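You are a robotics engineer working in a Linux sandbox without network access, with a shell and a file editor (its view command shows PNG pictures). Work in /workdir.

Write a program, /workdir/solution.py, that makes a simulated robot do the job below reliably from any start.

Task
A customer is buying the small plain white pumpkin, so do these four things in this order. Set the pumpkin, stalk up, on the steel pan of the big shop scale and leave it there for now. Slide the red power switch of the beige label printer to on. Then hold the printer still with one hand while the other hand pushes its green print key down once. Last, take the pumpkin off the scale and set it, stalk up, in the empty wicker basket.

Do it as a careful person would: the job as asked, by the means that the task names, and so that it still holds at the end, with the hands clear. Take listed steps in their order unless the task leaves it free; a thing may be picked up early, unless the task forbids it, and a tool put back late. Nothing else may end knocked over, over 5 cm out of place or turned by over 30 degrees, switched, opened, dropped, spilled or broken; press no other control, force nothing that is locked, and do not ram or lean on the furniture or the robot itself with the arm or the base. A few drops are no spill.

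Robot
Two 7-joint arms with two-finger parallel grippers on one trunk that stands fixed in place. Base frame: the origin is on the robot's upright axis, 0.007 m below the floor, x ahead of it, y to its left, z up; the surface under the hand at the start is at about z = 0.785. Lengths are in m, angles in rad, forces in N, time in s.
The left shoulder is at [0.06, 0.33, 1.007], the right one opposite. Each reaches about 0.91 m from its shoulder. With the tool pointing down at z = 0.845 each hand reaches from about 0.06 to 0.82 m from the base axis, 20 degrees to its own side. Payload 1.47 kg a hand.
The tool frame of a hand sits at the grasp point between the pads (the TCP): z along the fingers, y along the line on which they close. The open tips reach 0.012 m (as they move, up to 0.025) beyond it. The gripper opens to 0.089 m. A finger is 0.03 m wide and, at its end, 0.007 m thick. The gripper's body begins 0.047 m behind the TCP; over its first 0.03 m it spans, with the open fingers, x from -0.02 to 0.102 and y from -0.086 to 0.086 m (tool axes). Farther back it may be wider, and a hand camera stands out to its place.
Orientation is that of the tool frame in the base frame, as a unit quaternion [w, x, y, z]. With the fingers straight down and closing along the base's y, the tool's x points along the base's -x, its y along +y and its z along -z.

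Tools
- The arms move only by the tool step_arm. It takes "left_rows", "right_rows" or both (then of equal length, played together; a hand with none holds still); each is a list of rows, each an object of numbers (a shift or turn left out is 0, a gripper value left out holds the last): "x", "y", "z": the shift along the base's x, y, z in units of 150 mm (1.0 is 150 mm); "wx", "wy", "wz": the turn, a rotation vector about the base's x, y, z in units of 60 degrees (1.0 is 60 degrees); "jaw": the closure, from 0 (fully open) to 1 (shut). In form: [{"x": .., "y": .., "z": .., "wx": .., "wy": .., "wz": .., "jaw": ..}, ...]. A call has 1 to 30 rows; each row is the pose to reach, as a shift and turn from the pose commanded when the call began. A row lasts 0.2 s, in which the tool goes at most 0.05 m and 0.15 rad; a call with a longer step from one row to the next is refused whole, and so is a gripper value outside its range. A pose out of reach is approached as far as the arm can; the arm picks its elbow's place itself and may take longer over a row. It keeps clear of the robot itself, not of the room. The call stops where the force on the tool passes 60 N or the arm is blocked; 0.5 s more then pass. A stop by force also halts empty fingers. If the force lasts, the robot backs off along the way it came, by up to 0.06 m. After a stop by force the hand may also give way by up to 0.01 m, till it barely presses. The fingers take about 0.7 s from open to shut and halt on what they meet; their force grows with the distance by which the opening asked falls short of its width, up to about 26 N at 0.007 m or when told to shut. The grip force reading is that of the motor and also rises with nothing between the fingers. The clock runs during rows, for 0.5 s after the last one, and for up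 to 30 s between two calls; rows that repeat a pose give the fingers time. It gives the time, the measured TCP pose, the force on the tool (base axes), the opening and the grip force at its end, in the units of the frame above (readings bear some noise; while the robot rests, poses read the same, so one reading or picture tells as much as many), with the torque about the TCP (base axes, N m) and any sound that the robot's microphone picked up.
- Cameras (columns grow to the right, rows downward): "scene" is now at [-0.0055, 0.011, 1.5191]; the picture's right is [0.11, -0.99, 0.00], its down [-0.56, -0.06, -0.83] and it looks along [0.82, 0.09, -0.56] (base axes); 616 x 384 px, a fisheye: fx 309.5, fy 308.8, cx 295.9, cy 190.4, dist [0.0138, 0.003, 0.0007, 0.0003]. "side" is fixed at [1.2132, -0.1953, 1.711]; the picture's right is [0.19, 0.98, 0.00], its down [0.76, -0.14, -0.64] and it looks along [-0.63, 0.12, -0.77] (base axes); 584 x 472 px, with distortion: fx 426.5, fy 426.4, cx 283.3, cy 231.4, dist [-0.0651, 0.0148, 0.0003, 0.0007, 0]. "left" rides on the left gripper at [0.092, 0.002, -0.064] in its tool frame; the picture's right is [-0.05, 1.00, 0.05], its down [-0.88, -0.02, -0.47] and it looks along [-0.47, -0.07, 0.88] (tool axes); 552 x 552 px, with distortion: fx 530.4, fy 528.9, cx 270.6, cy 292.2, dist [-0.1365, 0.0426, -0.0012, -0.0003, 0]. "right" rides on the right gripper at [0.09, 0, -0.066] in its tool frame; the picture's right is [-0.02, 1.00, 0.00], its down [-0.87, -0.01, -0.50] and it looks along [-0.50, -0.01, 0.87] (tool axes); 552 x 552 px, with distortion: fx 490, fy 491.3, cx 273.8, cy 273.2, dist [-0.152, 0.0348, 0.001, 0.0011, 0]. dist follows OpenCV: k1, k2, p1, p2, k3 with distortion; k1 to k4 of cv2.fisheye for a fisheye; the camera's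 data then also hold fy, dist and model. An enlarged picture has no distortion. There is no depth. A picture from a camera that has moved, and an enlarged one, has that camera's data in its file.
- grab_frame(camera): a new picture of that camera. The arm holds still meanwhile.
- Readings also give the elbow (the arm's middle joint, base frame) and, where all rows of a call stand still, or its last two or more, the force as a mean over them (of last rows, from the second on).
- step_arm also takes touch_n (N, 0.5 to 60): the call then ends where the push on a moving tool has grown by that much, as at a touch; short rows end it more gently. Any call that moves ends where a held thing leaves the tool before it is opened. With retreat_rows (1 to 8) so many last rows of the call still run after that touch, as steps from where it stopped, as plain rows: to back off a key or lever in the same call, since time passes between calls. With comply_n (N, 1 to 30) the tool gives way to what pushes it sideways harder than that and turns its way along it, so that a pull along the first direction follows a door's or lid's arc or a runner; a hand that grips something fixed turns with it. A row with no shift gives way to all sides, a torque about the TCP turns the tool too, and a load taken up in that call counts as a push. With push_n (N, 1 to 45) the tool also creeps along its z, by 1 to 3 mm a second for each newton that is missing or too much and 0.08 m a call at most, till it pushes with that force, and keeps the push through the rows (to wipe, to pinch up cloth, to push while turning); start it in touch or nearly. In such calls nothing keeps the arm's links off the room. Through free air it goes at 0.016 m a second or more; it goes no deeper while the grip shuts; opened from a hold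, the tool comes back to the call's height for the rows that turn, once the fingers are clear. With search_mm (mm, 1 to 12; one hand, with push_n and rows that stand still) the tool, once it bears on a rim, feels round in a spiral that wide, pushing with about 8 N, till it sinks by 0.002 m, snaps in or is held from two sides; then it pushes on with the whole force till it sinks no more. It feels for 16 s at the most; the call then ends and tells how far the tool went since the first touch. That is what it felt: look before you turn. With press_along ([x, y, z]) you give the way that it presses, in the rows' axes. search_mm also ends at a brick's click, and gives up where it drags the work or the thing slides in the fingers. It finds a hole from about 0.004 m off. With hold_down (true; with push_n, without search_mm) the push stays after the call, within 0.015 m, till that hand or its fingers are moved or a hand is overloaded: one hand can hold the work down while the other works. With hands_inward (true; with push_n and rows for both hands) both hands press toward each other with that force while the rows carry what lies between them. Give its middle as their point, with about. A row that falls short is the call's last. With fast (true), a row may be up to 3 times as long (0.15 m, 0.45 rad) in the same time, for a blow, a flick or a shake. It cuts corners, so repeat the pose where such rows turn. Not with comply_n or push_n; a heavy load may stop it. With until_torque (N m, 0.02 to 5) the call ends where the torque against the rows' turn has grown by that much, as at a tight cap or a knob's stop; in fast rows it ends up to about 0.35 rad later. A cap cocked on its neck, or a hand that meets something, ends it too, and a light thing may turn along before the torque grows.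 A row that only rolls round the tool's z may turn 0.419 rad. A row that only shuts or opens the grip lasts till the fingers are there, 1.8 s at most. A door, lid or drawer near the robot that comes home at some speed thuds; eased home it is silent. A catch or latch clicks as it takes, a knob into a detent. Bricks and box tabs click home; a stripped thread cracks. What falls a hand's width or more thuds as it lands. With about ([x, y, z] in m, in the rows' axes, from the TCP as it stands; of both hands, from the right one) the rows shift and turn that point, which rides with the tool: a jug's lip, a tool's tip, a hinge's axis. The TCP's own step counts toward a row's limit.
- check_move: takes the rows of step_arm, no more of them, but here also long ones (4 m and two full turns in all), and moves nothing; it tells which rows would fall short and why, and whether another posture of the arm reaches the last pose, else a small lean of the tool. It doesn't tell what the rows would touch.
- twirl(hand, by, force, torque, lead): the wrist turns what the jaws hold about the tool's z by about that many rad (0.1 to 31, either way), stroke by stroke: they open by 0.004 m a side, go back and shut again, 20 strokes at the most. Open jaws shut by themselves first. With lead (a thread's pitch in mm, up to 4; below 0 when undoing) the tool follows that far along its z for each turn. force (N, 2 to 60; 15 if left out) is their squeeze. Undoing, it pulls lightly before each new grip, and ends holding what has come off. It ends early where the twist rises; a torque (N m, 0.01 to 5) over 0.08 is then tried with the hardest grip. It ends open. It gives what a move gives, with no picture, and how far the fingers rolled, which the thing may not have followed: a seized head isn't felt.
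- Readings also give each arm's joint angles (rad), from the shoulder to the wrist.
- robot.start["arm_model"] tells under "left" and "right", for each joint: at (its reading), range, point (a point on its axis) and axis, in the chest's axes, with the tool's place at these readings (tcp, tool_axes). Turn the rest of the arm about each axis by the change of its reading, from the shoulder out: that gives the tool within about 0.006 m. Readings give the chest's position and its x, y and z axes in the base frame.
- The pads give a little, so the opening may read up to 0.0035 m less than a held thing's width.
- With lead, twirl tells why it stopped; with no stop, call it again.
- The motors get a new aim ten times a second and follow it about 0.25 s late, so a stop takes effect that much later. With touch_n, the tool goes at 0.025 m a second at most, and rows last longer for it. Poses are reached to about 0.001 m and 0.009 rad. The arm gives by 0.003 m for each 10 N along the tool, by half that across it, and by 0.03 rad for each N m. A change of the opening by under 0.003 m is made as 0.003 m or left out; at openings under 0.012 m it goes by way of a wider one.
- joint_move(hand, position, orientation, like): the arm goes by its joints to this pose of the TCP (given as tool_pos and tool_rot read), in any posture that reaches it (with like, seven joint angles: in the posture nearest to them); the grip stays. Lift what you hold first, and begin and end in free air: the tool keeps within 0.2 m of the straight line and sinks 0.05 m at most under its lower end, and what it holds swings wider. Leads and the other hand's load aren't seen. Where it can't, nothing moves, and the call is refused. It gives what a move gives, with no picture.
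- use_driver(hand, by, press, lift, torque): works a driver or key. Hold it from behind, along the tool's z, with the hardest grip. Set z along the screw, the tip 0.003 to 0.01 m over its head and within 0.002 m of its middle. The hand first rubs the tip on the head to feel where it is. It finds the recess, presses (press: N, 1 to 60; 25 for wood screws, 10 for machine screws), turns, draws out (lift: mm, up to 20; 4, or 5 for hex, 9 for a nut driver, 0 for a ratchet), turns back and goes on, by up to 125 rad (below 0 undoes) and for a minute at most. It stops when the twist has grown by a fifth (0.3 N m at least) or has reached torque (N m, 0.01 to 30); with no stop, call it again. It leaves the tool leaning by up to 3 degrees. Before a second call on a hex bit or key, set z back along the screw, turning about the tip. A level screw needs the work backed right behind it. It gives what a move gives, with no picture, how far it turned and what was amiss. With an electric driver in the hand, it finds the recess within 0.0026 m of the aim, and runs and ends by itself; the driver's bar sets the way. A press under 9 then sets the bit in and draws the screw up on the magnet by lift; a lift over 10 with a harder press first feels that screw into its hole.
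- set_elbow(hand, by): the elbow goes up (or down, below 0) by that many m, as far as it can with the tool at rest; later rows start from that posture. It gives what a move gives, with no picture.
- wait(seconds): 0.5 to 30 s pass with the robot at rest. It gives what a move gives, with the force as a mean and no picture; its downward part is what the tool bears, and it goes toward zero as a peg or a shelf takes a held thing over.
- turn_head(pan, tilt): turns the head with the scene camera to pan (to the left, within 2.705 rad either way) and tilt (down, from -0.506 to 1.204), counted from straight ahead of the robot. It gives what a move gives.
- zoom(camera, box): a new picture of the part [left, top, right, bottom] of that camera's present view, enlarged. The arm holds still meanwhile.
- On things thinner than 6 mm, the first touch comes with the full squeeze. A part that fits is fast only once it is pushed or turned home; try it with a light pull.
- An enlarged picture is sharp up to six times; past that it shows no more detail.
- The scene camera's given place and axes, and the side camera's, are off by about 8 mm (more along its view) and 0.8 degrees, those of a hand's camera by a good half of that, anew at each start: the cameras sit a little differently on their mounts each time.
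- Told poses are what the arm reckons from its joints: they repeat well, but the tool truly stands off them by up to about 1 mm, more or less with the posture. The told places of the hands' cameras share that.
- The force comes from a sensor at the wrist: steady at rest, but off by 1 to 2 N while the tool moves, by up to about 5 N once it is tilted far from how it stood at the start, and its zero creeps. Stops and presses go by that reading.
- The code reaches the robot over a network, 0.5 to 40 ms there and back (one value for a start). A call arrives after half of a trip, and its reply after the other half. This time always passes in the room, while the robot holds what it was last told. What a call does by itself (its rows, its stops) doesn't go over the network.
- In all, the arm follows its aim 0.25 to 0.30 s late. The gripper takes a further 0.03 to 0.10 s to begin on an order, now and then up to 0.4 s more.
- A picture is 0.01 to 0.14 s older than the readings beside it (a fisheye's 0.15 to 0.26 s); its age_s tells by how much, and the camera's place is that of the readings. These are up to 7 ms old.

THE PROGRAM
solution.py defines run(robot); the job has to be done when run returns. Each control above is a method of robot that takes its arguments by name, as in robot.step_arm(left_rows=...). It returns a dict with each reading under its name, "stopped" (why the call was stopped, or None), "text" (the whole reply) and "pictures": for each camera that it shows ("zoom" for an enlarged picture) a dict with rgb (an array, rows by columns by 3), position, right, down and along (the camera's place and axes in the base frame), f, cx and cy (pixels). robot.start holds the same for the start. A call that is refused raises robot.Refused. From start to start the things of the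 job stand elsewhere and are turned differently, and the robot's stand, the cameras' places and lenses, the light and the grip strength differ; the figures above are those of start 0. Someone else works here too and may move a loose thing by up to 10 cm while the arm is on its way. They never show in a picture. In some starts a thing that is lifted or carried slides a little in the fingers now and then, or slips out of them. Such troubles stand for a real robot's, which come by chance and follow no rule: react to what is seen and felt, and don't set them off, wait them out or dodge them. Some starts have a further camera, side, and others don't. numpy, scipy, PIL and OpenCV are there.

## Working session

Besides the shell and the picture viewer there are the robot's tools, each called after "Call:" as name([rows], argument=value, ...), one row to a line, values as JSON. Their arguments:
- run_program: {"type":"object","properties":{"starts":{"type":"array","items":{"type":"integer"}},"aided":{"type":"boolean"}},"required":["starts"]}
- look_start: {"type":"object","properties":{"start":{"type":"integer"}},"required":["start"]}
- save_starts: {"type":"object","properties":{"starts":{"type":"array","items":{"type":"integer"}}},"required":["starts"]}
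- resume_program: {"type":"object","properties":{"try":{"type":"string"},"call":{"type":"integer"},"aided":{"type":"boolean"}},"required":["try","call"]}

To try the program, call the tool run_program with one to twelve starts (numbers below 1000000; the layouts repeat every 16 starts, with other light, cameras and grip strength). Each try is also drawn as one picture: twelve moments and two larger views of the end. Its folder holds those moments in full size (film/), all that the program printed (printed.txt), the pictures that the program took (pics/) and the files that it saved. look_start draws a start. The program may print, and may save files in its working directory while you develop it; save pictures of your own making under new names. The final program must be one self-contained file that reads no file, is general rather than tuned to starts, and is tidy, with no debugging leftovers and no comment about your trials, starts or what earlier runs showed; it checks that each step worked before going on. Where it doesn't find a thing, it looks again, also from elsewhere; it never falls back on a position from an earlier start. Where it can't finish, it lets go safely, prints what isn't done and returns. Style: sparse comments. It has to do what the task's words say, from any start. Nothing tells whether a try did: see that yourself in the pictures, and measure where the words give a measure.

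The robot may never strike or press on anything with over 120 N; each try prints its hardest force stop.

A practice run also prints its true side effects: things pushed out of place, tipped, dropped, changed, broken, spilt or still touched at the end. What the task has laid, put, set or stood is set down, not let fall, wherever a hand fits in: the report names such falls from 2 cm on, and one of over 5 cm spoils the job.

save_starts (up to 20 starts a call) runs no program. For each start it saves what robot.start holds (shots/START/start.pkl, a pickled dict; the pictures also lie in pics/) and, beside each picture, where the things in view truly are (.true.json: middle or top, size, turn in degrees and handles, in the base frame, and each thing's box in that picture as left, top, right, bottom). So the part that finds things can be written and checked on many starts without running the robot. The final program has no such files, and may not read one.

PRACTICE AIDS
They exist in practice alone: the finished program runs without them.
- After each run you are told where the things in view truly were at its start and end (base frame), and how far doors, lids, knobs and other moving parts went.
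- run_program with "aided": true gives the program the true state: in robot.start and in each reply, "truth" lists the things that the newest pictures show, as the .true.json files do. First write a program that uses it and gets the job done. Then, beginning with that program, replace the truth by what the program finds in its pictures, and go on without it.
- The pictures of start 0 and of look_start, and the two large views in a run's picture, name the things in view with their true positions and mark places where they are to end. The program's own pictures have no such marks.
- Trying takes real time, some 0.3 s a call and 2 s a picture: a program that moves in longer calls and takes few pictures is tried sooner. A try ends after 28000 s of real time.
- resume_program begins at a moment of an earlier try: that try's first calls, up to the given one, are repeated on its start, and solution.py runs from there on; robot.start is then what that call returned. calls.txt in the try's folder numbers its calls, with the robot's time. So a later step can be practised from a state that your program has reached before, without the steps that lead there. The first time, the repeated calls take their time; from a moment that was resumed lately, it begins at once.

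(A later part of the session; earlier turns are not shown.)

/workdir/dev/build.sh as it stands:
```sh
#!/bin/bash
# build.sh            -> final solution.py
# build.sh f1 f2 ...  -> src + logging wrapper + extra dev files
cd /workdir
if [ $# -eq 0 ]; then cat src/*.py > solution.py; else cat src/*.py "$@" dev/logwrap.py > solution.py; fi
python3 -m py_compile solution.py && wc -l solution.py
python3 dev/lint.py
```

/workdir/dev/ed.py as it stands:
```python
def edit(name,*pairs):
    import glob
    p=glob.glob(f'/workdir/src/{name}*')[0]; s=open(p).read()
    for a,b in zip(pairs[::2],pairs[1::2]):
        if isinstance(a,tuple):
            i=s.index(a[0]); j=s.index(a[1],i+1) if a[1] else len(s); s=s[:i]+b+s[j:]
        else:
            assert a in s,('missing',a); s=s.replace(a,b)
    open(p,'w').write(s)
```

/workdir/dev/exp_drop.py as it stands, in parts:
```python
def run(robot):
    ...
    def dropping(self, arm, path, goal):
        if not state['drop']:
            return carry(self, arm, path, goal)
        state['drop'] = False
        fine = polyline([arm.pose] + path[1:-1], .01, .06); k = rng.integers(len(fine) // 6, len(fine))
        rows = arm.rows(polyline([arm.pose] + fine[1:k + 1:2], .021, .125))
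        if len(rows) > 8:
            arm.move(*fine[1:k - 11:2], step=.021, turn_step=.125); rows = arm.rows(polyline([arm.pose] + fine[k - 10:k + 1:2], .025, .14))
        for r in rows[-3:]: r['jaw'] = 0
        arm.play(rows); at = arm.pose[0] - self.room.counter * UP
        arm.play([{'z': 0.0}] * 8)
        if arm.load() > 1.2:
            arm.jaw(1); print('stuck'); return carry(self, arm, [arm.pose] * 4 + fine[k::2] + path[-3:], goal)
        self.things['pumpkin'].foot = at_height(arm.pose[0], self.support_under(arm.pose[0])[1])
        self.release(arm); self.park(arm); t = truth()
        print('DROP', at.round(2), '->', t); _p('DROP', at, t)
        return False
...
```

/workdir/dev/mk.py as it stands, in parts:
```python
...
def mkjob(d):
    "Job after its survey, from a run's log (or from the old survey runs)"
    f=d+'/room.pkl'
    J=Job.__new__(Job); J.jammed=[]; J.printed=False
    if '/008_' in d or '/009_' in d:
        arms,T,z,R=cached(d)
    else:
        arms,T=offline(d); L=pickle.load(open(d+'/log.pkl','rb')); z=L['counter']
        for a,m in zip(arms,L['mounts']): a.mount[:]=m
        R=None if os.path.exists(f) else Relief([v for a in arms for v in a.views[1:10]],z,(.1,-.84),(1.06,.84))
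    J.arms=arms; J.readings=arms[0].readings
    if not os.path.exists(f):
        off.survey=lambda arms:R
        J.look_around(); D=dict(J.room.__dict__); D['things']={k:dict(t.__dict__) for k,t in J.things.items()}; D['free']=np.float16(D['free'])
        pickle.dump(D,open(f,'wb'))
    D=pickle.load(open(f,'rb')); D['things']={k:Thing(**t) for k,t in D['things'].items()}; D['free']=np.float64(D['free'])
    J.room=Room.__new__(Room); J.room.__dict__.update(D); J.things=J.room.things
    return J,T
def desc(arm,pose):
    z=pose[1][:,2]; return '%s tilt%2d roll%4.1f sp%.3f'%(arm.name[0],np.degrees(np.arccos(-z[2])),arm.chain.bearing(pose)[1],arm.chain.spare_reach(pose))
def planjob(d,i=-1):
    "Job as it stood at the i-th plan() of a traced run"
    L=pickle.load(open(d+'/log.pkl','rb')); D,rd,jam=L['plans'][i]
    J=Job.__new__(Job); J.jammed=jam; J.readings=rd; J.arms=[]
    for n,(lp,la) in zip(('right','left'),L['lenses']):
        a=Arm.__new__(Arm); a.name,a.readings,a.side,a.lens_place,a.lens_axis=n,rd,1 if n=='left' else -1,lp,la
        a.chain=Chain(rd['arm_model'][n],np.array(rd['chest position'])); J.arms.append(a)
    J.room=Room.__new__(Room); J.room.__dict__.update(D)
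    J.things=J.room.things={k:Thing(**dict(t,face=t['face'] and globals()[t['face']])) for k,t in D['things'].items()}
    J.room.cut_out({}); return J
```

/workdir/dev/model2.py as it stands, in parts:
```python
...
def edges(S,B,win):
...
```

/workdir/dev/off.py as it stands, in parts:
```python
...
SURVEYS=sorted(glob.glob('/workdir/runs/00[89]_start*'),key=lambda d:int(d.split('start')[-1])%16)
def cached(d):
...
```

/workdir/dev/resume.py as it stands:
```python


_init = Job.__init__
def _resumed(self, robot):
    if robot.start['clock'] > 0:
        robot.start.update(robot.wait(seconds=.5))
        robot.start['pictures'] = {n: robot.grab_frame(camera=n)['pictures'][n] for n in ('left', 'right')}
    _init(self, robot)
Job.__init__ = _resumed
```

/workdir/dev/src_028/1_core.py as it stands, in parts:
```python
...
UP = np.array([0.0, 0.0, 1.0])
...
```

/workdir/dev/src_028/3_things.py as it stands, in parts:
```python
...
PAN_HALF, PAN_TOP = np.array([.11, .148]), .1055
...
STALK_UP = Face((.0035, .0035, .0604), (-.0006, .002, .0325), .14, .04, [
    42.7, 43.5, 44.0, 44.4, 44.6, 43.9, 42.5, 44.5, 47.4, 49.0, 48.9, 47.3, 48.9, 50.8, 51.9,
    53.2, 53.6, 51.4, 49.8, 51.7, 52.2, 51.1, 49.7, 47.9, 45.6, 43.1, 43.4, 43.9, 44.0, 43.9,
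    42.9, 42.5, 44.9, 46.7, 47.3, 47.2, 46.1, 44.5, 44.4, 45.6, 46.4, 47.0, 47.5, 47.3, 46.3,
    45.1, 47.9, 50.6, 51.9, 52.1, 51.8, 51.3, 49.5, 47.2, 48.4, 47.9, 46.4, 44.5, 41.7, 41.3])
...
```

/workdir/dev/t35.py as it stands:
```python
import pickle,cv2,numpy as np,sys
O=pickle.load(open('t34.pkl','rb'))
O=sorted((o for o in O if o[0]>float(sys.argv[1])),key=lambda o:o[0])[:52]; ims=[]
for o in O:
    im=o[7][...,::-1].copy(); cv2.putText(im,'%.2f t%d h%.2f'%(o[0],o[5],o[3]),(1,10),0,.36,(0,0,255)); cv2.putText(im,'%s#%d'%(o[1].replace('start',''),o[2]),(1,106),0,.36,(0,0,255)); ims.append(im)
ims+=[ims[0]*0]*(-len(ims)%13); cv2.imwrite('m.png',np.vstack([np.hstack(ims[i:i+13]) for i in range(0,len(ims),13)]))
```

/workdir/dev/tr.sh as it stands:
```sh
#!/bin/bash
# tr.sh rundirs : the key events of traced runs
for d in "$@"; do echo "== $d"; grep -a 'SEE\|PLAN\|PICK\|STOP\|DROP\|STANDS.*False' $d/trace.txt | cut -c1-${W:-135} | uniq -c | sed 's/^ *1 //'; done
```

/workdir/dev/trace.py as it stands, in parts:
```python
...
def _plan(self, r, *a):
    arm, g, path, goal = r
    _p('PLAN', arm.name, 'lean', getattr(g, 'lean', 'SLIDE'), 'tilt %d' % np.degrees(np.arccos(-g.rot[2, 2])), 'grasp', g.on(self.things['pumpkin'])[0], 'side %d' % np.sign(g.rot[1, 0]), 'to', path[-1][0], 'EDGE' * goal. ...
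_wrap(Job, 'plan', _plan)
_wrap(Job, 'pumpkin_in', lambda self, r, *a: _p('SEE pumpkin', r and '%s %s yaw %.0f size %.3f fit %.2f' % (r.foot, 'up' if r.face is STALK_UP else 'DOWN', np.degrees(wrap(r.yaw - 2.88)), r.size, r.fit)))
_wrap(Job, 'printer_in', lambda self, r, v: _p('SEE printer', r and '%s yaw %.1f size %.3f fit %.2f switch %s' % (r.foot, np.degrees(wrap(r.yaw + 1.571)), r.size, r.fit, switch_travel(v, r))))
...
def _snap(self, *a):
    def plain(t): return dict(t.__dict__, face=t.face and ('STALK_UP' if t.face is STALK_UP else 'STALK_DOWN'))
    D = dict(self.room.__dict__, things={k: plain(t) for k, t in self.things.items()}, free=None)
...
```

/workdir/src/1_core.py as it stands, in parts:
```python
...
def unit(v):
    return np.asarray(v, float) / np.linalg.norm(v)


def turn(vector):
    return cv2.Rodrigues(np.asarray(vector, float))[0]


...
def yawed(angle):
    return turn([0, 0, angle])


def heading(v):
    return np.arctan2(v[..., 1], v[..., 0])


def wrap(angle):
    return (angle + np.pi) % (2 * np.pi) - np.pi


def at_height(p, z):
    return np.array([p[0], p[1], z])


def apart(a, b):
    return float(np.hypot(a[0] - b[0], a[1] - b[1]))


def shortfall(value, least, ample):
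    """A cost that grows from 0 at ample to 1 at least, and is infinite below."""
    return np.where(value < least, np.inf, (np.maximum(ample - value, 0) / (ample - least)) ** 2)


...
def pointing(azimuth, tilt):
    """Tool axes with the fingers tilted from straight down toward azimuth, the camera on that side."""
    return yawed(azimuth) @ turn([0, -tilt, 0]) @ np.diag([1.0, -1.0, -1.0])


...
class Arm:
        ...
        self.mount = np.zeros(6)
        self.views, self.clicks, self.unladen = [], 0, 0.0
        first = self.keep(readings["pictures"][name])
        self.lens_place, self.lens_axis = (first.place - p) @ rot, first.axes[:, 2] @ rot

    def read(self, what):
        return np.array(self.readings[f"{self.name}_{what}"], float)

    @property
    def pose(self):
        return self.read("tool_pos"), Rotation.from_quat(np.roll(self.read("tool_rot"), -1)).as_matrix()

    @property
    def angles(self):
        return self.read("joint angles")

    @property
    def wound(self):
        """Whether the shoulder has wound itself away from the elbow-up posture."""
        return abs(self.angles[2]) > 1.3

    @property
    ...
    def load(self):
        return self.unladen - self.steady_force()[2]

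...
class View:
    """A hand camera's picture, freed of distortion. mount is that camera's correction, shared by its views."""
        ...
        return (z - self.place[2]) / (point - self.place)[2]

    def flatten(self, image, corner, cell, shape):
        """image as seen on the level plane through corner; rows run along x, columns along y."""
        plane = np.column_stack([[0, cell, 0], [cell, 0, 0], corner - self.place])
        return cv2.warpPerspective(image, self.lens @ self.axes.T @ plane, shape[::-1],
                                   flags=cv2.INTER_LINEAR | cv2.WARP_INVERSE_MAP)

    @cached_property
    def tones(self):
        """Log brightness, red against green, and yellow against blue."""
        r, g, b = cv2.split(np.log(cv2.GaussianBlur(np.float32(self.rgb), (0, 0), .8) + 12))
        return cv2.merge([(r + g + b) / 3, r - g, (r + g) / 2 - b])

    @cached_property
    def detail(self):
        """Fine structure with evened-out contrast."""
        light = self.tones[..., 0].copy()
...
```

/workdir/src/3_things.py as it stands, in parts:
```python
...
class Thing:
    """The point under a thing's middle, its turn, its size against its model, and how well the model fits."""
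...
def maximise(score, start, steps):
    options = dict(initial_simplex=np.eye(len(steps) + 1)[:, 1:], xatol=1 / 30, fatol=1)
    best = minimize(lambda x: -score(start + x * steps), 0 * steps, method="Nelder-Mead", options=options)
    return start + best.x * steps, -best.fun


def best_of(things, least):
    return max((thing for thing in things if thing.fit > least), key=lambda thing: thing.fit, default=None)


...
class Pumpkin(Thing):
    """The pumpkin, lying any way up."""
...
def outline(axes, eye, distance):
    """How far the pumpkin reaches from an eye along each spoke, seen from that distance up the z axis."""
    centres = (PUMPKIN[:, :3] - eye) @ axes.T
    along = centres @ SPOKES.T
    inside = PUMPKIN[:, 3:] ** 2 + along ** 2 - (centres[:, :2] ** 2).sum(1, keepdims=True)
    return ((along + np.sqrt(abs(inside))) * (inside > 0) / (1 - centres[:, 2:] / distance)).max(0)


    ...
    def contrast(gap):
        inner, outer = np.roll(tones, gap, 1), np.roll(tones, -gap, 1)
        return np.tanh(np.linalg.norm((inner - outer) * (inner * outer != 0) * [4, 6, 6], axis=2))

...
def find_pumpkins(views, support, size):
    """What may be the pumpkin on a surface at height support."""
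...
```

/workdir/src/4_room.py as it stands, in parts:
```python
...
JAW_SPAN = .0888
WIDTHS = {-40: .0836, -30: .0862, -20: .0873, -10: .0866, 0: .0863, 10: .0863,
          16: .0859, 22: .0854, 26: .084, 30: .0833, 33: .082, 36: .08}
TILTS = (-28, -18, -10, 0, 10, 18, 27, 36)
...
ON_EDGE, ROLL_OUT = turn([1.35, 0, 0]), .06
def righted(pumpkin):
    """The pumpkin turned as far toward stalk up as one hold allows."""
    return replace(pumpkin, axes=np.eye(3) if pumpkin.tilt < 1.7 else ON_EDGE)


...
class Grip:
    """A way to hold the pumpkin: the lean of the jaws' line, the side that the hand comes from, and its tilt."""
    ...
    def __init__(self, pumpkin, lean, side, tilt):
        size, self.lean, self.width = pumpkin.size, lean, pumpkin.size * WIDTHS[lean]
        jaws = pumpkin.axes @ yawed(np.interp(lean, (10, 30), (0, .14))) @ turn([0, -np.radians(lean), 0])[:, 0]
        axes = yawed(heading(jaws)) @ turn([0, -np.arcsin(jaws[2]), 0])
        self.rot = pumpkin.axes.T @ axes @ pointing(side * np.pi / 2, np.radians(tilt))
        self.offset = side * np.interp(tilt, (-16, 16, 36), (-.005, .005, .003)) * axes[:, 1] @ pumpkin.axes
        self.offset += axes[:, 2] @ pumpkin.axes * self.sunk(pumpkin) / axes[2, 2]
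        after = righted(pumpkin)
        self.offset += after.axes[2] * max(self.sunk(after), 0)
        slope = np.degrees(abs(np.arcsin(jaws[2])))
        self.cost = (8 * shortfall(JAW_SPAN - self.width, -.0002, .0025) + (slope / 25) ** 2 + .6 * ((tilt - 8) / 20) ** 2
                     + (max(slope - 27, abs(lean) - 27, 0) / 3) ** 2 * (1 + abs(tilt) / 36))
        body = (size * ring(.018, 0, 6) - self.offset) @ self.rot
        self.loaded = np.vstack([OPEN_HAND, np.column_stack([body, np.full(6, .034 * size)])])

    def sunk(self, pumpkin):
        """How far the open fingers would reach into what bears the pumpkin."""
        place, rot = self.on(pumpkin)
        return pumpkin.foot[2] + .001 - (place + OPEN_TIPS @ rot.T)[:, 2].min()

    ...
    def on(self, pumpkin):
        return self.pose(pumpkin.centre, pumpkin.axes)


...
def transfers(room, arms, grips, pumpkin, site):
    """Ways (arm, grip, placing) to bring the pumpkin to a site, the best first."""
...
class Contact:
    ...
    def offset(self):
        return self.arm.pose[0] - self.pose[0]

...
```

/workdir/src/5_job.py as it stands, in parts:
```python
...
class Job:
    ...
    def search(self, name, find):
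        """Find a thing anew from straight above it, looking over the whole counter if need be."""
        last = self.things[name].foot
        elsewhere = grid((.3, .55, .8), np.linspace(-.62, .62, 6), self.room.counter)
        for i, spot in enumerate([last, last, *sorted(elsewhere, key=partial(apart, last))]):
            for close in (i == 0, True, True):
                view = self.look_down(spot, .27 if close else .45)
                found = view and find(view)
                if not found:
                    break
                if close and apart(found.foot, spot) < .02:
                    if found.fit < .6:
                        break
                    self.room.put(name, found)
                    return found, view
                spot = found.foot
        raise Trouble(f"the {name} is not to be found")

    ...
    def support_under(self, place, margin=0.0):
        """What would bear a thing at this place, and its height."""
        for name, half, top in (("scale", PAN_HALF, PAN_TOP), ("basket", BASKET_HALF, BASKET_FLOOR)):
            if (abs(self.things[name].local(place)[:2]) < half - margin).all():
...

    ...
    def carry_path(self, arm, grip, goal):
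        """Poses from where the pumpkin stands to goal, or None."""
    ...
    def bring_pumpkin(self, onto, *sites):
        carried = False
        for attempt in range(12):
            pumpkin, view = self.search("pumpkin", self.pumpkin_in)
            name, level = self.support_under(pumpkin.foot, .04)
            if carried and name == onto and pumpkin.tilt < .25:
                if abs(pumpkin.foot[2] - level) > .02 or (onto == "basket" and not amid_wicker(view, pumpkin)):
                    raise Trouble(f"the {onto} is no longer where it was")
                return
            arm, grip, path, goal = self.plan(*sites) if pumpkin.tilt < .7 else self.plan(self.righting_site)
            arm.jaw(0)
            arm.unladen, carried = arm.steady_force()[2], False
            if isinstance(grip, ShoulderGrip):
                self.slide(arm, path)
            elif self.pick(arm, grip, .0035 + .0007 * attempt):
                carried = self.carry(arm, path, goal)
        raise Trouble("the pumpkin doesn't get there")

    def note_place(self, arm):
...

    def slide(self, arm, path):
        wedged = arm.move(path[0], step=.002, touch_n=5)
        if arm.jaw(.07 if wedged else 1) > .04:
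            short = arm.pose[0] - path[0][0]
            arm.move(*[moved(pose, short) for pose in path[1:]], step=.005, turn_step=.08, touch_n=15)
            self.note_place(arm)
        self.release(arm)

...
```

View /workdir/dev/m.png

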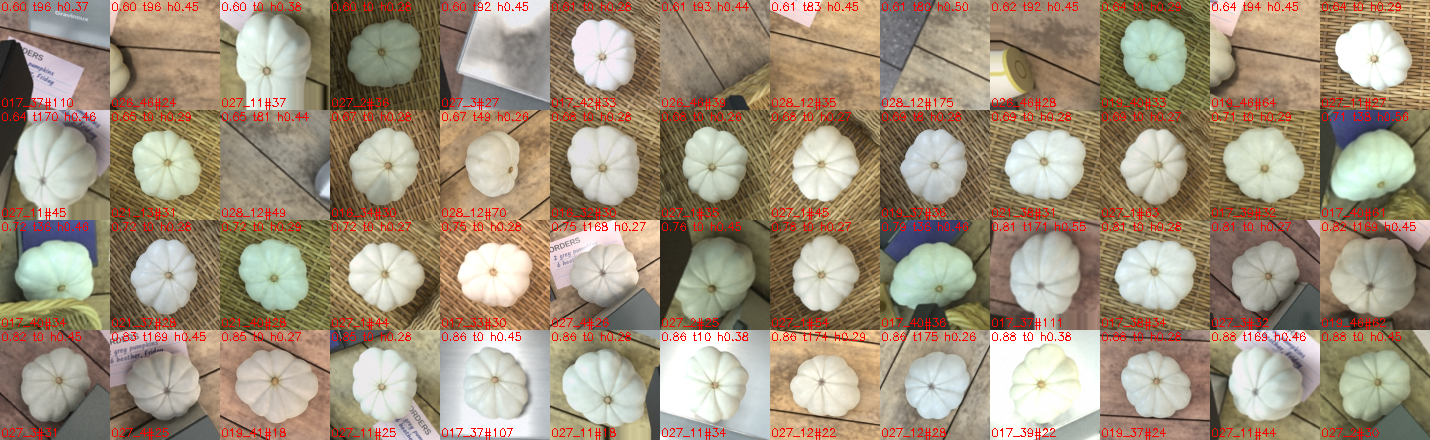

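```bash
cd /workdir/dev && python3 - <<'E'
from ed import edit
edit('3',
('    def contrast(gap):','    for eye, tippings, outlines'),'''    def contrast(gap):
        inner, outer = np.roll(tones, gap, 1), np.roll(tones, -gap, 1)
        return np.linalg.norm((inner - outer) * (inner * outer != 0) * [4, 6, 6], axis=2)

    def along_outline(edges, eye, x):
        axes = turn(x[:3])
        reach = x[3] * outline(axes, eye, distance / x[3])
        values = ndimage.map_coordinates(edges, [spokes, reach / step], order=1)
        return np.average(values, weights=reach) * (abs(axes[2, 2]) > .4)

    def refined(edges, eye, x, spread):
        x, score = maximise(partial(along_outline, edges, eye), x, spread * np.array([1, 1, 1, .5]))
        return score, eye, x

    coarse, fine, guesses = np.tanh(contrast(8)), contrast(3), []
''',
('    _, eye, x = refined(fine','    centre = spot'),'''    _, eye, x = refined(np.tanh(fine), *max(guesses, key=lambda guess: guess[0])[1:], .02)
    shows = np.float32(fine > np.roll(fine, 11, 1) + np.roll(fine, -11, 1))
    found = Pumpkin(np.zeros(3), size=x[3], fit=along_outline(shows, eye, x), axes=facing @ turn(x[:3]))
''')
E
OMP_NUM_THREADS=1 python3 t34.py; python3 t35.py .47
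```

```text
298 [ 0  0  0  0  1  2 17 53 33 22  6  0  6  6  0  1  4 18 36 63 30] [0.1354 1.0595 1.9633]
```

View /workdir/dev/m.png

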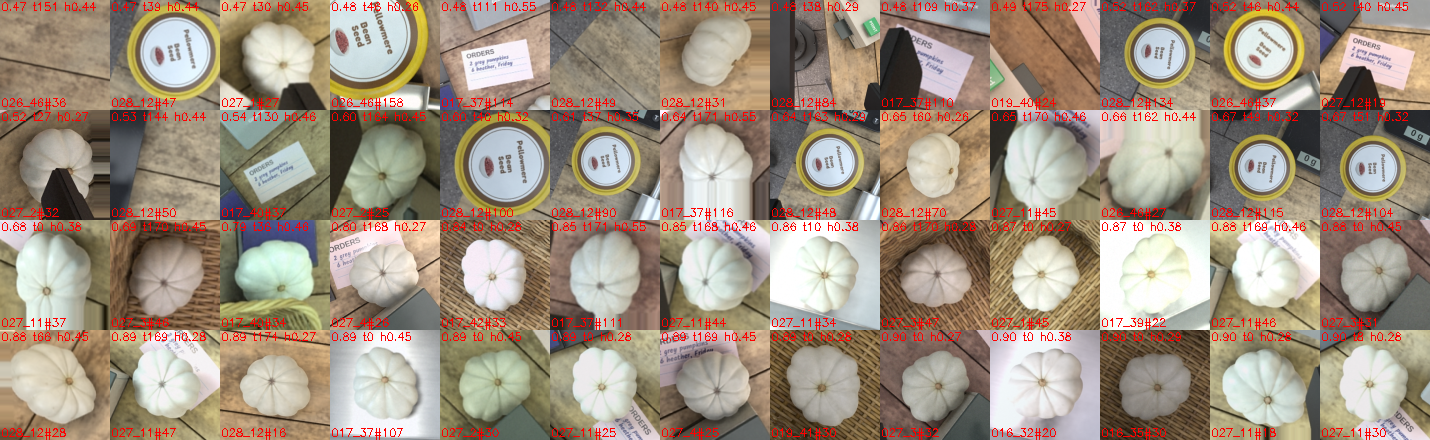

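```bash
cd /workdir/dev && python3 - <<'E'
from ed import edit
edit('3',
'''    found = Pumpkin(np.zeros(3), size=x[3], fit=along_outline(shows, eye, x), axes=facing @ turn(x[:3]))
''','''    marked = np.mean([along_outline(np.float32(fine > 1.2), eye, x * [1, 1, 1, k]) for k in np.arange(.3, .9, .05)])
    found = Pumpkin(0 * UP, size=x[3], fit=along_outline(shows, eye, x) - 2 * marked, axes=facing @ turn(x[:3]))
''','> .4)','> .3)','np.arange(-9, 10) * .12] * 2, 0) if v @ v < 1.2','np.arange(-10, 11) * .12] * 2, 0) if v @ v < 1.5',
'that best explains the edges; its fit is the share of its outline that shows."""','that best explains the edges. It fits where its outline shows round plain skin."""')
E
OMP_NUM_THREADS=1 python3 t34.py; python3 - <<'E'
import pickle,numpy as np
O=pickle.load(open('t34.pkl','rb'))
print([(o[1].replace('start',''),o[2],round(float(o[0]),2),int(o[5])) for o in sorted(O,key=lambda o:o[0]) if .44<o[0]<.8])
print([(o[1].replace('start',''),o[2],round(float(o[0]),2),round(float(o[3]),2),int(o[5])) for o in O if o[0]>.75 and 0<o[5]<25])
print(np.percentile([o[4] for o in O if o[0]>.8],[2,10,50,90,98]))
E
```

```text
298 [ 0  0  1  5  4 10 29 50 30  9  1  1  2  3  0  1  4 19 35 64 30] [0.1467 1.1403 2.157 ]
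[('028_12', 40, 0.44, 112), ('028_12', 43, 0.44, 65), ('028_12', 180, 0.45, 130), ('028_12', 45, 0.46, 139), ('028_12', 31, 0.46, 54), ('027_2', 32, 0.46, 27), ('021_40', 19, 0.46, 23), ('027_1', 27, 0.47, 30), ('028_12', 32, 0.47, 94), ('028_12', 49, 0.48, 132), ('019_40', 24, 0.48, 175), ('017_37', 114, 0.5, 110), ('028_12', 50, 0.53, 144), ('027_2', 25, 0.59, 164), ('017_37', 116, 0.64, 171), ('026_46', 27, 0.65, 162), ('027_11', 45, 0.65, 170), ('027_11', 37, 0.68, 0), ('027_3', 46, 0.69, 170), ('017_40', 34, 0.78, 36)]
[('016_35', 18, 1.0, 0.27, 0), ('016_35', 20, 0.97, 0.37, 0), ('017_40', 20, 0.99, 0.37, 0), ('019_37', 36, 0.9, 0.28, 8), ('019_40', 18, 0.95, 0.27, 0), ('019_40', 21, 1.0, 0.27, 0), ('019_41', 30, 0.89, 0.28, 0), ('021_38', 16, 1.0, 0.28, 0), ('021_40', 16, 0.96, 0.28, 0), ('027_1', 21, 1.0, 0.35, 0), ('027_1', 33, 0.94, 0.27, 0), ('027_1', 38, 0.91, 0.27, 9), ('027_1', 39, 0.92, 0.28, 9), ('027_1', 60, 0.95, 0.45, 0), ('027_1', 61, 1.0, 0.37, 0), ('027_11', 18, 0.9, 0.28, 0), ('027_11', 21, 1.0, 0.38, 0), ('027_11', 27, 0.9, 0.29, 0), ('027_11', 30, 0.9, 0.28, 8), ('027_11', 32, 1.0, 0.28, 10), ('027_11', 34, 0.86, 0.38, 10), ('027_2', 18, 0.98, 0.27, 0), ('027_3', 16, 1.0, 0.27, 0), ('027_3', 34, 0.92, 0.28, 9), ('027_4', 18, 0.94, 0.36, 0)]
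[0.99192674 0.9952062  0.99999796 1.02868646 1.03318179]
```

```bash
cd /workdir/dev && python3 - <<'E'
from ed import edit
edit('4','''    return replace(pumpkin, axes=np.eye(3) if pumpkin.tilt < 1.7 else ON_EDGE)''','''    return pumpkin if pumpkin.upright else replace(pumpkin, axes=np.eye(3) if pumpkin.tilt < 1.7 else ON_EDGE)''')
edit('3','''    @cached_property
    def centre''','''    @property
    def upright(self):
        return self.tilt < .25

    @cached_property
    def centre''')
edit('5','pumpkin.tilt < .25:','pumpkin.upright:','if found.fit < .6:','if found.fit < .62:')
s=open('trace.py').read()
s=s.replace("'EDGE' * goal.on_edge","'t%d>%d' % (np.degrees(self.things['pumpkin'].tilt), np.degrees(goal.tilt))").replace("'up' if r.face is STALK_UP else 'DOWN', np.degrees(wrap(r.yaw - 2.88))","'t%d' % np.degrees(r.tilt), np.degrees(wrap(heading(r.axes[:, 0]) - 2.88))")
s=s.replace("dict(t.__dict__, face=t.face and ('STALK_UP' if t.face is STALK_UP else 'STALK_DOWN'))","{k: v for k, v in t.__dict__.items() if k != 'centre'}")
s=s.replace("np.arccos(-g.rot[2, 2])","np.arccos(-g.on(self.things['pumpkin'])[1][2, 2])")
open('trace.py','w').write(s)
s=open('mk.py').read()
s=s.replace("{k:Thing(**dict(t,face=t['face'] and globals()[t['face']])) for k,t in D['things'].items()}","{k:mkthing(k,t) for k,t in D['things'].items()}").replace("{k:Thing(**t) for k,t in D['things'].items()}","{k:mkthing(k,t) for k,t in D['things'].items()}")
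s+='''
def mkthing(k,t):
    a=[t[n] for n in ('foot','yaw','size','fit')]
    if k!='pumpkin': return Thing(*a)
    return Pumpkin(*a,axes=t['axes'] if 'axes' in t else yawed(t['yaw'])@(turn(np.radians([6.5,-5.1,1.9]))@turn([0,np.pi,0]) if t.get('face')=='STALK_DOWN' else np.eye(3)))
'''
open('mk.py','w').write(s)
s=open('exp_drop.py').read().replace("self.things['pumpkin'].foot = at_height(arm.pose[0], self.support_under(arm.pose[0])[1])","self.note_place(arm)"); open('exp_drop.py','w').write(s)
E
cat > t36.py <<'E'
from mk import *
from multiprocessing import Pool
L=pickle.load(open('../runs/028_start12/log.pkl','rb')); T={}
for i in (16,18,19,23,24,27,70):
    n,p,r=L['looks'][i]; f=best_of(find_pumpkins([View(p,L['mounts'][n=='left'])],L['counter'],.937),0); T[i]=f; print(i,f and (f.foot,round(f.size,3),round(f.fit,2),int(np.degrees(f.tilt)),f.axes[2]))
def one(d):
    arms,Tr,z,R=cached(d); t=Tr['white pumpkin']; s=[1.025,.94,.965,.95,.925,.935,1.025,1.025,.95,1.055,.93,.975,.94,.935,1.035,1.035][int(d.split('start')[-1])%16]
    f=best_of((f for h in (0,PAN_TOP*s) for f in find_pumpkins(R.views,z+h,s)),0)
    return '%s %.3f s%.3f f%.2f t%d'%(d.split('start')[-1],apart(f.foot,t['centre']),f.size/s,f.fit,np.degrees(f.tilt))
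print(Pool(2).map(one,SURVEYS))
J=planjob('../runs/028_start12',0)
for i in (16,19,23):
    P=J.things['pumpkin']=T[i]
    firm=[Grip(P,*w) for w in itertools.product(WIDTHS,(1,-1),TILTS)]; firm=[g for g in firm if g.cost<np.inf]
    site=(J.pan_site if P.tilt<.7 else J.righting_site)(P)
    for k,(arm,g,goal) in enumerate(transfers(J.room,J.arms,firm,P,site)):
        e=g.on(goal); path=J.carry_path(arm,g,goal)
        if path: print(k,desc(arm,g.on(P)),desc(arm,e),g.lean,e[0],g.offset@g.rot,g.sunk(P),g.sunk(goal),len(path)); break
E
OMP_NUM_THREADS=1 python3 t36.py | sed 's/np.float64//g; s/array//g'
```

```text
16 (([ 0.4429, -0.2063,  0.711 ]), (0.936), (0.89), 174, ([ 0.0452, -0.0755, -0.9961]))
18 (([ 0.4047, -0.38  ,  0.711 ]), (0.94), (0.99), 47, ([0.2152, 0.7001, 0.6808]))
19 (([ 0.4043, -0.3806,  0.711 ]), (0.939), (1.0), 46, ([0.2134, 0.6927, 0.6889]))
23 (([ 0.5304, -0.577 ,  0.711 ]), (0.939), (0.95), 66, ([ 0.6921, -0.6043,  0.3948]))
24 (([ 0.5308, -0.5765,  0.711 ]), (0.938), (0.97), 66, ([ 0.6888, -0.6019,  0.404 ]))
27 (([ 0.5307, -0.5768,  0.711 ]), (0.94), (0.95), 66, ([ 0.6928, -0.604 ,  0.394 ]))
70 (([ 0.5306, -0.5768,  0.711 ]), (0.939), (0.93), 65, ([ 0.6827, -0.6054,  0.4092]))
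['16 0.003 s0.996 f0.91 t0', '17 0.003 s0.997 f0.99 t0', '2 0.004 s0.997 f0.92 t0', '19 0.003 s0.994 f0.98 t0', '20 0.003 s0.993 f0.84 t0', '21 0.004 s0.998 f0.93 t0', '6 0.004 s0.998 f0.92 t0', '23 0.004 s1.003 f0.92 t0', '24 0.002 s0.999 f1.00 t3', '25 0.005 s1.000 f0.94 t0', '26 0.003 s0.995 f0.97 t0', '27 0.003 s0.994 f0.93 t0', '28 0.003 s0.998 f0.94 t0', '29 0.004 s1.000 f0.78 t0', '14 0.003 s0.996 f1.00 t0', '31 0.004 s0.999 f1.00 t0']
0 r tilt35 roll-1.2 sp0.201 r tilt78 roll 2.3 sp0.197 -20 [ 0.3967 -0.3958  0.7503] [-0.008   0.     -0.0044] 0.0 -0.017560242480622823 66
0 r tilt10 roll-1.4 sp0.386 r tilt38 roll 0.8 sp0.376 -20 [ 0.3906 -0.3457  0.7458] [-0.0119 -0.0072  0.0058] -0.014604038671952702 0.0 31
0 r tilt25 roll-0.7 sp0.179 r tilt42 roll 1.5 sp0.122 -30 [ 0.483  -0.5959  0.7524] [-0.0057  0.0085 -0.0053] -0.006699372800704428 0.0 43
```

```bash
cd /workdir/dev && python3 - <<'E'
from ed import edit
edit('4',('        jaws = pumpkin.axes @ yawed','        body = '),'''        jaws = yawed(np.interp(lean, (10, 30), (0, .14))) @ turn([0, -np.radians(lean), 0])[:, 0]
        level = unit(np.cross(pumpkin.axes[2], jaws))
        self.rot = np.column_stack([jaws, level, np.cross(jaws, level)]) @ pointing(side * np.pi / 2, np.radians(tilt))
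        self.offset, slope = side * np.interp(tilt, (-16, 16, 36), (-.005, .005, .003)) * level, 0
        for placing, least in ((pumpkin, -1), (righted(pumpkin), 0)):
            up = np.cross(jaws, np.cross(placing.axes[2], jaws))
            self.offset += up / (up @ up) * max(self.sunk(placing), least)
            slope = max(slope, np.degrees(abs(np.arcsin(jaws @ placing.axes[2]))))
        self.cost = (8 * shortfall(JAW_SPAN - self.width, -.0002, .0025) + (slope / 25) ** 2
                     + (max(slope - 27, 0) / 3) ** 2 * (1 + abs(tilt) / 36) + .6 * ((tilt - 8) / 20) ** 2)
''')
# sizes of the ball model run 0.28 % under those that WIDTHS was measured with
import re
s=open('../src/4_room.py').read()
i=s.index('WIDTHS = {'); j=s.index('}',i)
s=s[:i]+re.sub(r'\.\d+',lambda m:('%.4f'%(float(m[0])/.9972))[1:],s[i:j])+s[j:]
open('../src/4_room.py','w').write(s)
E
cd ..; dev/build.sh dev/trace.py dev/resume.py
```

```text
1586 solution.py
LONG 747 121 """The pumpkin with an eye at spot that best expla
LONG 1213 122 feet = [foot for spot in (middle, pumpkin.foot) fo
```

Call:
resume_program(try="027_start12", call=101)

```text
start 12: the program ran to its end; ended at 720 s after 327 calls; force stops 0; side effects: none; picture: runs/029_start12/film.png
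truly, at the start (base frame, m): white pumpkin middle [0.497, -0.185, 0.74], turned -99.0 degrees; shop scale pan top [0.833, -0.112, 0.809], turned -84.0 degrees; power switch of the label printer middle [0.298, 0.005, 0.79], slid to 0.0 (shut 0.0, open 0.015); label printer middle [0.355, -0.01, 0.746], turned -60.0 degrees; print key middle [0.333, -0.056, 0.789], slid to -0.0 (shut 0.0, open 0.004); basket top [0.349, 0.305, 0.718], turned -84.0 degrees; lid of the label printer middle [0.398, 0.014, 0.785], turned to -0.0 degrees (shut 0.0, open 105.0); rubber stamp middle [0.528, 0.212, 0.747], turned -19.0 degrees; wicker basket middle [0.349, 0.305, 0.767], turned -84.0 degrees; ink pad middle [0.588, 0.114, 0.717], turned -116.0 degrees; sponge middle [0.637, 0.319, 0.726]; order card middle [0.563, -0.018, 0.711], turned -95.0 degrees; lid of the ink pad middle [0.65, 0.084, 0.712], turned to 180.0 degrees (shut 0.0, open 180.0); enamel mug middle [0.581, 0.436, 0.748], turned 17.0 degrees; full label roll middle [0.725, 0.152, 0.739], turned -87.0 degrees
truly, at the end (base frame, m): white pumpkin middle [0.347, 0.3, 0.747], turned 168.0 degrees; shop scale pan top [0.833, -0.112, 0.809], turned -84.0 degrees; power switch of the label printer middle [0.305, -0.008, 0.79], slid to 0.015 (shut 0.0, open 0.015); label printer middle [0.355, -0.01, 0.746], turned -60.0 degrees; print key middle [0.333, -0.056, 0.789], slid to -0.0 (shut 0.0, open 0.004); basket top [0.349, 0.305, 0.718], turned -84.0 degrees; lid middle [0.585, 0.648, 0.81], turned -139.0 degrees
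truly, parts that move: power switch of the label printer slides from 0 (shut) to 15 (open) mm: 0 at the start, 0 to 15 on the way, 15 at the end; print key slides from 0 (shut) to 4 (open) mm: -0 at the start, -0 to 3.8 on the way, -0 at the end; lid of the label printer turns from 0 (shut) to 105 (open) degrees: -0 at the start, -0 to -0 on the way, -0 at the end; lid of the ink pad turns from 0 (shut) to 180 (open) degrees: 180 at the start, 180 to 180 on the way, 180 at the end; shop scale tare button slides from 0 (shut) to 2 (open) mm: -0 at the start, -0 to -0 on the way, -0 at the end
Done.
```

```bash
cd /workdir && dev/tr.sh runs/029_start12 | grep -v printer; rm -rf dev/src_029; mkdir dev/src_029; cp src/*.py dev/src_029
```

```text
== runs/029_start12
SEE pumpkin [ 0.443  -0.2063  0.7113] t175 yaw 26 size 0.937 fit 0.91
PLAN right lean -30 tilt 41 grasp [ 0.4521 -0.21    0.7536] side 1 to [ 0.4324 -0.4873  0.7483] t175>77 top 0.876
PICK True lean -30 tilt 41 side 1 size 0.937 w/s 0.0858 off(tool) [-5.  -6.5 -4.2] grip 22.7
SEE pumpkin [ 0.4122 -0.5189  0.7113] t9 yaw 1 size 0.936 fit 1.00
SEE pumpkin [ 0.4118 -0.5188  0.7113] t9 yaw 1 size 0.935 fit 1.00
PLAN right lean -20 tilt 20 grasp [ 0.4119 -0.5237  0.7364] side 1 to [ 0.8055 -0.1454  0.8357] t9>9 top 0.894
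PICK True lean -20 tilt 20 side 1 size 0.935 w/s 0.0871 off(tool) [  3.5  -2.2 -10.2] grip 22.7
SEE pumpkin [ 0.8023 -0.1498  0.8104] t0 yaw 92 size 0.935 fit 0.98
SEE pumpkin [ 0.8027 -0.1496  0.8112] t0 yaw 92 size 0.935 fit 0.95
PLAN right lean -10 tilt 20 grasp [ 0.8076 -0.1497  0.8356] side 1 to [0.3494 0.3093 0.7439] t0>0 top 0.893
PICK True lean -10 tilt 20 side 1 size 0.935 w/s 0.0859 off(tool) [ 3.6 -2.2 -6.1] grip 22.7
SEE pumpkin [0.3486 0.3034 0.7195] t0 yaw 168 size 0.935 fit 0.93
```

Call:
resume_program(try="019_start46", call=264)

```text
start 46: the program ran to its end; ended at 1585 s after 629 calls; force stops 0; side effects: white tipped; picture: runs/030_start46/film.png
truly, at the start (base frame, m): white pumpkin middle [0.507, -0.325, 0.822], turned 84.0 degrees; shop scale pan top [0.797, -0.26, 0.898], turned -95.0 degrees; power switch of the label printer middle [0.339, -0.156, 0.876], slid to 0.0 (shut 0.0, open 0.017); label printer middle [0.275, -0.143, 0.828], turned 123.0 degrees; print key middle [0.296, -0.092, 0.875], slid to -0.0 (shut 0.0, open 0.004); basket top [0.359, 0.291, 0.797], turned -95.0 degrees; rubber stamp middle [0.53, 0.172, 0.83], turned -52.0 degrees; ink pad middle [0.54, 0.038, 0.796], turned -59.0 degrees; lid of the label printer middle [0.229, -0.173, 0.872], turned to -0.0 degrees (shut 0.0, open 105.0); lid of the ink pad middle [0.605, 0.076, 0.791], turned to 180.0 degrees (shut 0.0, open 180.0); flask cup middle [0.514, -0.513, 1.029], turned 91.0 degrees; wicker basket middle [0.359, 0.291, 0.851], turned -95.0 degrees; order card middle [0.524, -0.102, 0.789], turned -106.0 degrees; full label roll middle [0.699, 0.064, 0.82], turned -50.0 degrees; sponge middle [0.596, 0.252, 0.806]
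truly, at the end (base frame, m): white pumpkin middle [0.288, -0.112, 0.906], turned -77.0 degrees; shop scale pan top [0.797, -0.26, 0.898], turned -95.0 degrees; power switch of the label printer middle [0.331, -0.145, 0.876], slid to 0.0136 (shut 0.0, open 0.017); label printer middle [0.274, -0.143, 0.828], turned 123.0 degrees; print key middle [0.296, -0.092, 0.872], slid to 0.0039 (shut 0.0, open 0.004); basket top [0.359, 0.291, 0.797], turned -95.0 degrees; flask cup middle [0.514, -0.513, 1.029], turned 91.0 degrees; vacuum flask middle [0.514, -0.513, 0.92], turned 91.0 degrees; onion squash middle [0.316, -0.505, 0.857], turned -107.0 degrees
truly, parts that move: power switch of the label printer slides from 0 (shut) to 17 (open) mm: 0 at the start, 0 to 16.6 on the way, 13.6 at the end; print key slides from 0 (shut) to 4 (open) mm: -0 at the start, -0 to 4.1 on the way, 3.9 at the end; lid of the label printer turns from 0 (shut) to 105 (open) degrees: -0 at the start, -0 to -0 on the way, -0 at the end; lid of the ink pad turns from 0 (shut) to 180 (open) degrees: 180 at the start, 180 to 180 on the way, 180 at the end; shop scale tare button slides from 0 (shut) to 2 (open) mm: -0 at the start, -0 to -0 on the way, -0 at the end; seed scale tare button slides from 0 (shut) to 2 (open) mm: -0 at the start, -0 to -0 on the way, -0 at the end
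Held up: the pumpkin is not to be found.
Held up: the pumpkin is not to be found.
Held up: not all things of the job are to be seen.
Held up: not all things of the job are to be seen.
Not done: setting the pumpkin on the scale, switching the printer on, pushing the print key, setting the pumpkin in the basket.
```

```bash
cd /workdir; W=150 dev/tr.sh runs/030_start46 | grep -v printer | head -24; grep -a -n "left the tool\|STOP" runs/030_start46/trace.txt | cut -c1-200 | head -3; cat dev/slides.py
```

```text
== runs/030_start46
SEE pumpkin [ 0.4254 -0.1142  0.7892] t170 yaw 20 size 1.033 fit 0.99
PLAN right lean -40 tilt 38 grasp [ 0.434  -0.1175  0.8318] side 1 to [ 0.4432 -0.34    0.8353] t170>77 top 0.938
PICK True lean -40 tilt 38 side 1 size 1.033 w/s 0.0824 off(tool) [-2.3 -6.7 -3.8] grip 23.5
 538.0 r carry<bring_pumpkin 3  p [ 0.4337 -0.1178  0.9261] F [0.3 0.1 0.1] w 0.0472 oF [0. 0. 0.] j3 0.5  STOP stopped in row 3 (right hand): the hel
SEE pumpkin [ 0.5006 -0.1295  0.7892] t171 yaw 12 size 1.036 fit 0.98
SEE pumpkin [ 0.5008 -0.1297  0.7892] t171 yaw 11 size 1.037 fit 0.95
PLAN right lean 26 tilt 31 grasp [ 0.4959 -0.1317  0.8274] side 1 to [ 0.4531 -0.4085  0.8372] t171>77 top 1.102
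PICK True lean 26 tilt 31 side 1 size 1.037 w/s 0.0837 off(tool) [-1.7  6.2 -9.5] grip 24.0
     19 SEE pumpkin None
SEE pumpkin [0.6252 0.6018 0.8154] t22 yaw -149 size 1.037 fit 0.48
      3 SEE pumpkin None
SEE pumpkin [ 0.5388 -0.2901  0.9   ] t118 yaw -47 size 1.037 fit 0.48
SEE pumpkin [ 0.5439 -0.2462  0.8346] t52 yaw 131 size 1.037 fit 0.47
      5 SEE pumpkin None
SEE pumpkin [ 0.3172 -0.147   0.7662] t153 yaw 126 size 1.037 fit 0.47
SEE pumpkin [ 0.3924 -0.2043  0.7899] t124 yaw 12 size 1.029 fit 0.49
      4 SEE pumpkin None
SEE pumpkin [0.6411 0.0231 0.9   ] t148 yaw -91 size 1.037 fit 0.45
SEE pumpkin [0.714  0.1425 0.7899] t135 yaw 20 size 1.050 fit 0.45
      9 SEE pumpkin None
39: 538.0 r carry<bring_pumpkin 3  p [ 0.4337 -0.1178  0.9261] F [0.3 0.1 0.1] w 0.0472 oF [0. 0. 0.] j3 0.5  STOP stopped in row 3 (right hand): the held thing left the tool; the commanded pose is no
import re,glob,sys,numpy as np
for f in sorted(sum((glob.glob(a) for a in sys.argv[1:]),[])):
    o=''; goal=None
    for l in open(f):
        if l.startswith('PLAN'):
            v=re.findall(r'\[([^\]]*)\]',l); g0=np.array(v[0].split(),float); goal=np.array(v[1].split(),float); tag=' '.join(l.split()[2:6]); last=None; ws=[]
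        if l.startswith('PICK False'): o+=' | %s nopick'%tag; goal=None
        if ' carry<' in l and goal is not None:
            ws.append(re.search(r' w ([0-9.]+)',l)[1])
            if 'left the tool' in l:
                p=np.array(re.search(r'p \[([^\]]*)\]',l)[1].split(),float); o+=' | %s SLIP %s'%(tag,sorted(set(ws))[1:]); goal=None
        if 'set_down<carry' in l: last=np.array(re.search(r'p \[([^\]]*)\]',l)[1].split(),float)
        if 'jaw<release' in l and goal is not None and last is not None:
            o+=' | %s dz %.1f %s'%(tag,1000*(last-goal)[2],list(dict.fromkeys(ws))); goal=None
    print(f.split('/')[1],o.replace("'",''))
```

```bash
cd /workdir; n=$(grep -a -n "PICK True" runs/030_start46/trace.txt | sed -n 2p | cut -d: -f1); sed -n "$((n-4)),$((n+40))p" runs/030_start46/trace.txt | grep -v steady_force | cut -c1-108; sed -n 33,39p runs/030_start46/trace.txt | cut -c1-108
```

```text
 650.5 r pick<bring_pumpkin 20 {'touch_n': 6} p [ 0.4968 -0.1318  0.8271] F [-0.3  0.   1.5] w 0.0884 oF [ 0
 652.1 r jaw<pick 2  p [ 0.4965 -0.1317  0.8274] F [-0.3  0.2  3.2] w 0.0868 oF [ 0. -0.  0.] j3 1.0  
 653.3 r pick<bring_pumpkin 3  p [ 0.4964 -0.132   0.8388] F [-0.1 -0.1 -2.4] w 0.0868 oF [0. 0. 0.] j3 1.1 
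PICK True lean 26 tilt 31 side 1 size 1.037 w/s 0.0837 off(tool) [-1.7  6.2 -9.5] grip 24.0
 656.0 r carry<bring_pumpkin 4  p [ 0.4963 -0.1319  0.8622] F [ 0.4  0.  -2.1] w 0.0868 oF [0. 0. 0.] j3 1.1
 656.7 r carry<bring_pumpkin 1  p [ 0.4953 -0.1319  0.8729] F [-0.3  0.  -2.5] w 0.0868 oF [ 0.  0. -0.] j3 
 661.6 r carry<bring_pumpkin 22  p [ 0.4636 -0.339   0.9169] F [ 0.   0.2 -2.6] w 0.0868 oF [0. 0. 0.] j3 0.
 666.6 r carry<bring_pumpkin 22  p [ 0.4531 -0.4083  1.083 ] F [-0.1 -0.1 -2.1] w 0.0868 oF [ 0. -0.  0.] j3
 669.3 r carry<bring_pumpkin 11  p [ 0.4533 -0.408   1.0427] F [ 0.   0.9 -2.1] w 0.0868 oF [0. 0. 0.] j3 0.
 674.3 r carry<bring_pumpkin 22 {'touch_n': 5} p [ 0.4536 -0.4087  0.9349] F [ 0.   0.1 -2.3] w 0.0868 oF [ 
 677.4 r carry<bring_pumpkin 13 {'touch_n': 5} p [ 0.4532 -0.4087  0.8714] F [ 0.3  0.3 -2.2] w 0.0868 oF [ 
 685.1 r set_down<landed 22 {'touch_n': 2} p [ 0.4527 -0.4088  0.8462] F [ 0.1  0.1 -2.3] w 0.0868 oF [ 0. -
 687.4 r set_down<landed 20 {'touch_n': 2} p [ 0.4533 -0.4091  0.8382] F [ 0.8  0.4 -0.1] w 0.0868 oF [ 0. -
 688.1 r set_down<landed 1  p [ 0.4532 -0.4091  0.8382] F [-0.2  0.4  2.8] w 0.0868 oF [ 0. -0.  0.] j3 0.6 
 691.2 r jaw<release 2  p [ 0.4531 -0.4091  0.8381] F [ 0.1  0.2 -0.3] w 0.0888 oF [ 0. -0.  0.] j3 0.6  
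 692.4 r release<carry 3  p [ 0.4541 -0.4008  0.8384] F [-0.3 -0.2  0.1] w 0.0888 oF [ 0. -0.  0.] j3 0.6  
 694.9 r release<carry 3  p [ 0.4555 -0.3927  0.8399] F [ 0.1  0.3 -0.3] w 0.0888 oF [ 0. -0.  0.] j3 0.6  
 700.0 r release<carry 16  p [ 0.4544 -0.3967  0.8383] F [ 0.4  0.3 -2.2] w 0.0891 oF [ 0. -0.  0.] j3 0.5  
 701.1 r release<carry 3  p [ 0.4554 -0.3891  0.8398] F [-0.1  0.5 -2.3] w 0.0891 oF [ 0. -0.  0.] j3 0.5  
 706.2 r release<carry 16  p [ 0.4544 -0.3925  0.8393] F [ 0.4  0.3 -2.1] w 0.0891 oF [ 0. -0.  0.] j3 0.5  
 707.3 r release<carry 3  p [ 0.4557 -0.3846  0.8404] F [ 0.4  0.2 -2.3] w 0.0891 oF [ 0. -0.  0.] j3 0.5  
 712.4 r release<carry 16  p [ 0.4555 -0.3885  0.8407] F [ 0.4  0.2 -1.9] w 0.0891 oF [ 0. -0.  0.] j3 0.5  
 713.6 r release<carry 3  p [ 0.4556 -0.3806  0.8416] F [ 0.4  0.3 -2.3] w 0.0891 oF [ 0. -0.  0.] j3 0.5  
 718.6 r release<carry 16  p [ 0.4566 -0.3848  0.8414] F [ 0.1  0.3 -2.4] w 0.0891 oF [0. 0. 0.] j3 0.5  
 719.8 r release<carry 3  p [ 0.458  -0.3763  0.8429] F [ 0.1  0.1 -2. ] w 0.0891 oF [ 0. -0.  0.] j3 0.5  
 724.9 r release<carry 16  p [ 0.4571 -0.3804  0.8429] F [ 0.4  0.7 -2.4] w 0.0891 oF [ 1. -0.  0.] j3 0.5  
 726.0 r release<carry 3  p [ 0.4576 -0.3734  0.8432] F [ 0.2  0.1 -2.6] w 0.0891 oF [ 0. -0.  0.] j3 0.5  
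 731.1 r release<carry 16  p [ 0.4579 -0.3763  0.8442] F [ 0.4  0.  -2.1] w 0.0891 oF [ 0. -0.  0.] j3 0.5  
 732.3 r release<carry 3  p [ 0.4593 -0.3679  0.8448] F [ 0.  -0.1 -2.2] w 0.0891 oF [ 0. -0.  0.] j3 0.5  
 737.4 r release<carry 16  p [ 0.458  -0.3729  0.8452] F [ 0.3  0.2 -2.7] w 0.0891 oF [ 0. -0.  0.] j3 0.5  
 738.5 r release<carry 3  p [ 0.4592 -0.3648  0.8464] F [ 0.4  0.4 -2.1] w 0.0891 oF [ 0. -0.  0.] j3 0.5  
 743.6 r release<carry 16  p [ 0.4578 -0.3689  0.8464] F [ 0.3  0.4 -1.9] w 0.0891 oF [-0.  0.  0.] j3 0.5  
 530.9 r pick<bring_pumpkin 20 {'touch_n': 6} p [ 0.4329 -0.1183  0.8292] F [2.2 1.2 3.7] w 0.0898 oF [0. 0.
 532.6 r jaw<pick 2  p [ 0.4327 -0.1177  0.8313] F [0.7 1.7 6.9] w 0.0851 oF [0. 0. 0.] j3 0.4  
 533.9 r pick<bring_pumpkin 3  p [ 0.4312 -0.1191  0.8392] F [ 0.1  0.2 -2.5] w 0.0851 oF [0. 0. 0.] j3 0.4 
 535.2 r steady_force<load 4  p [ 0.4312 -0.1191  0.8392] F [ 0.1  0.1 -2.3] w 0.0851 oF [0. 0. 0.] j3 0.4  
PICK True lean -40 tilt 38 side 1 size 1.033 w/s 0.0824 off(tool) [-2.3 -6.7 -3.8] grip 23.5
 536.6 r carry<bring_pumpkin 4  p [ 0.4344 -0.1175  0.8678] F [ 0.2 -0.2 -2.4] w 0.0851 oF [0. 0. 0.] j3 0.4
 538.0 r carry<bring_pumpkin 3  p [ 0.4337 -0.1178  0.9261] F [0.3 0.1 0.1] w 0.0472 oF [0. 0. 0.] j3 0.5  S
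```

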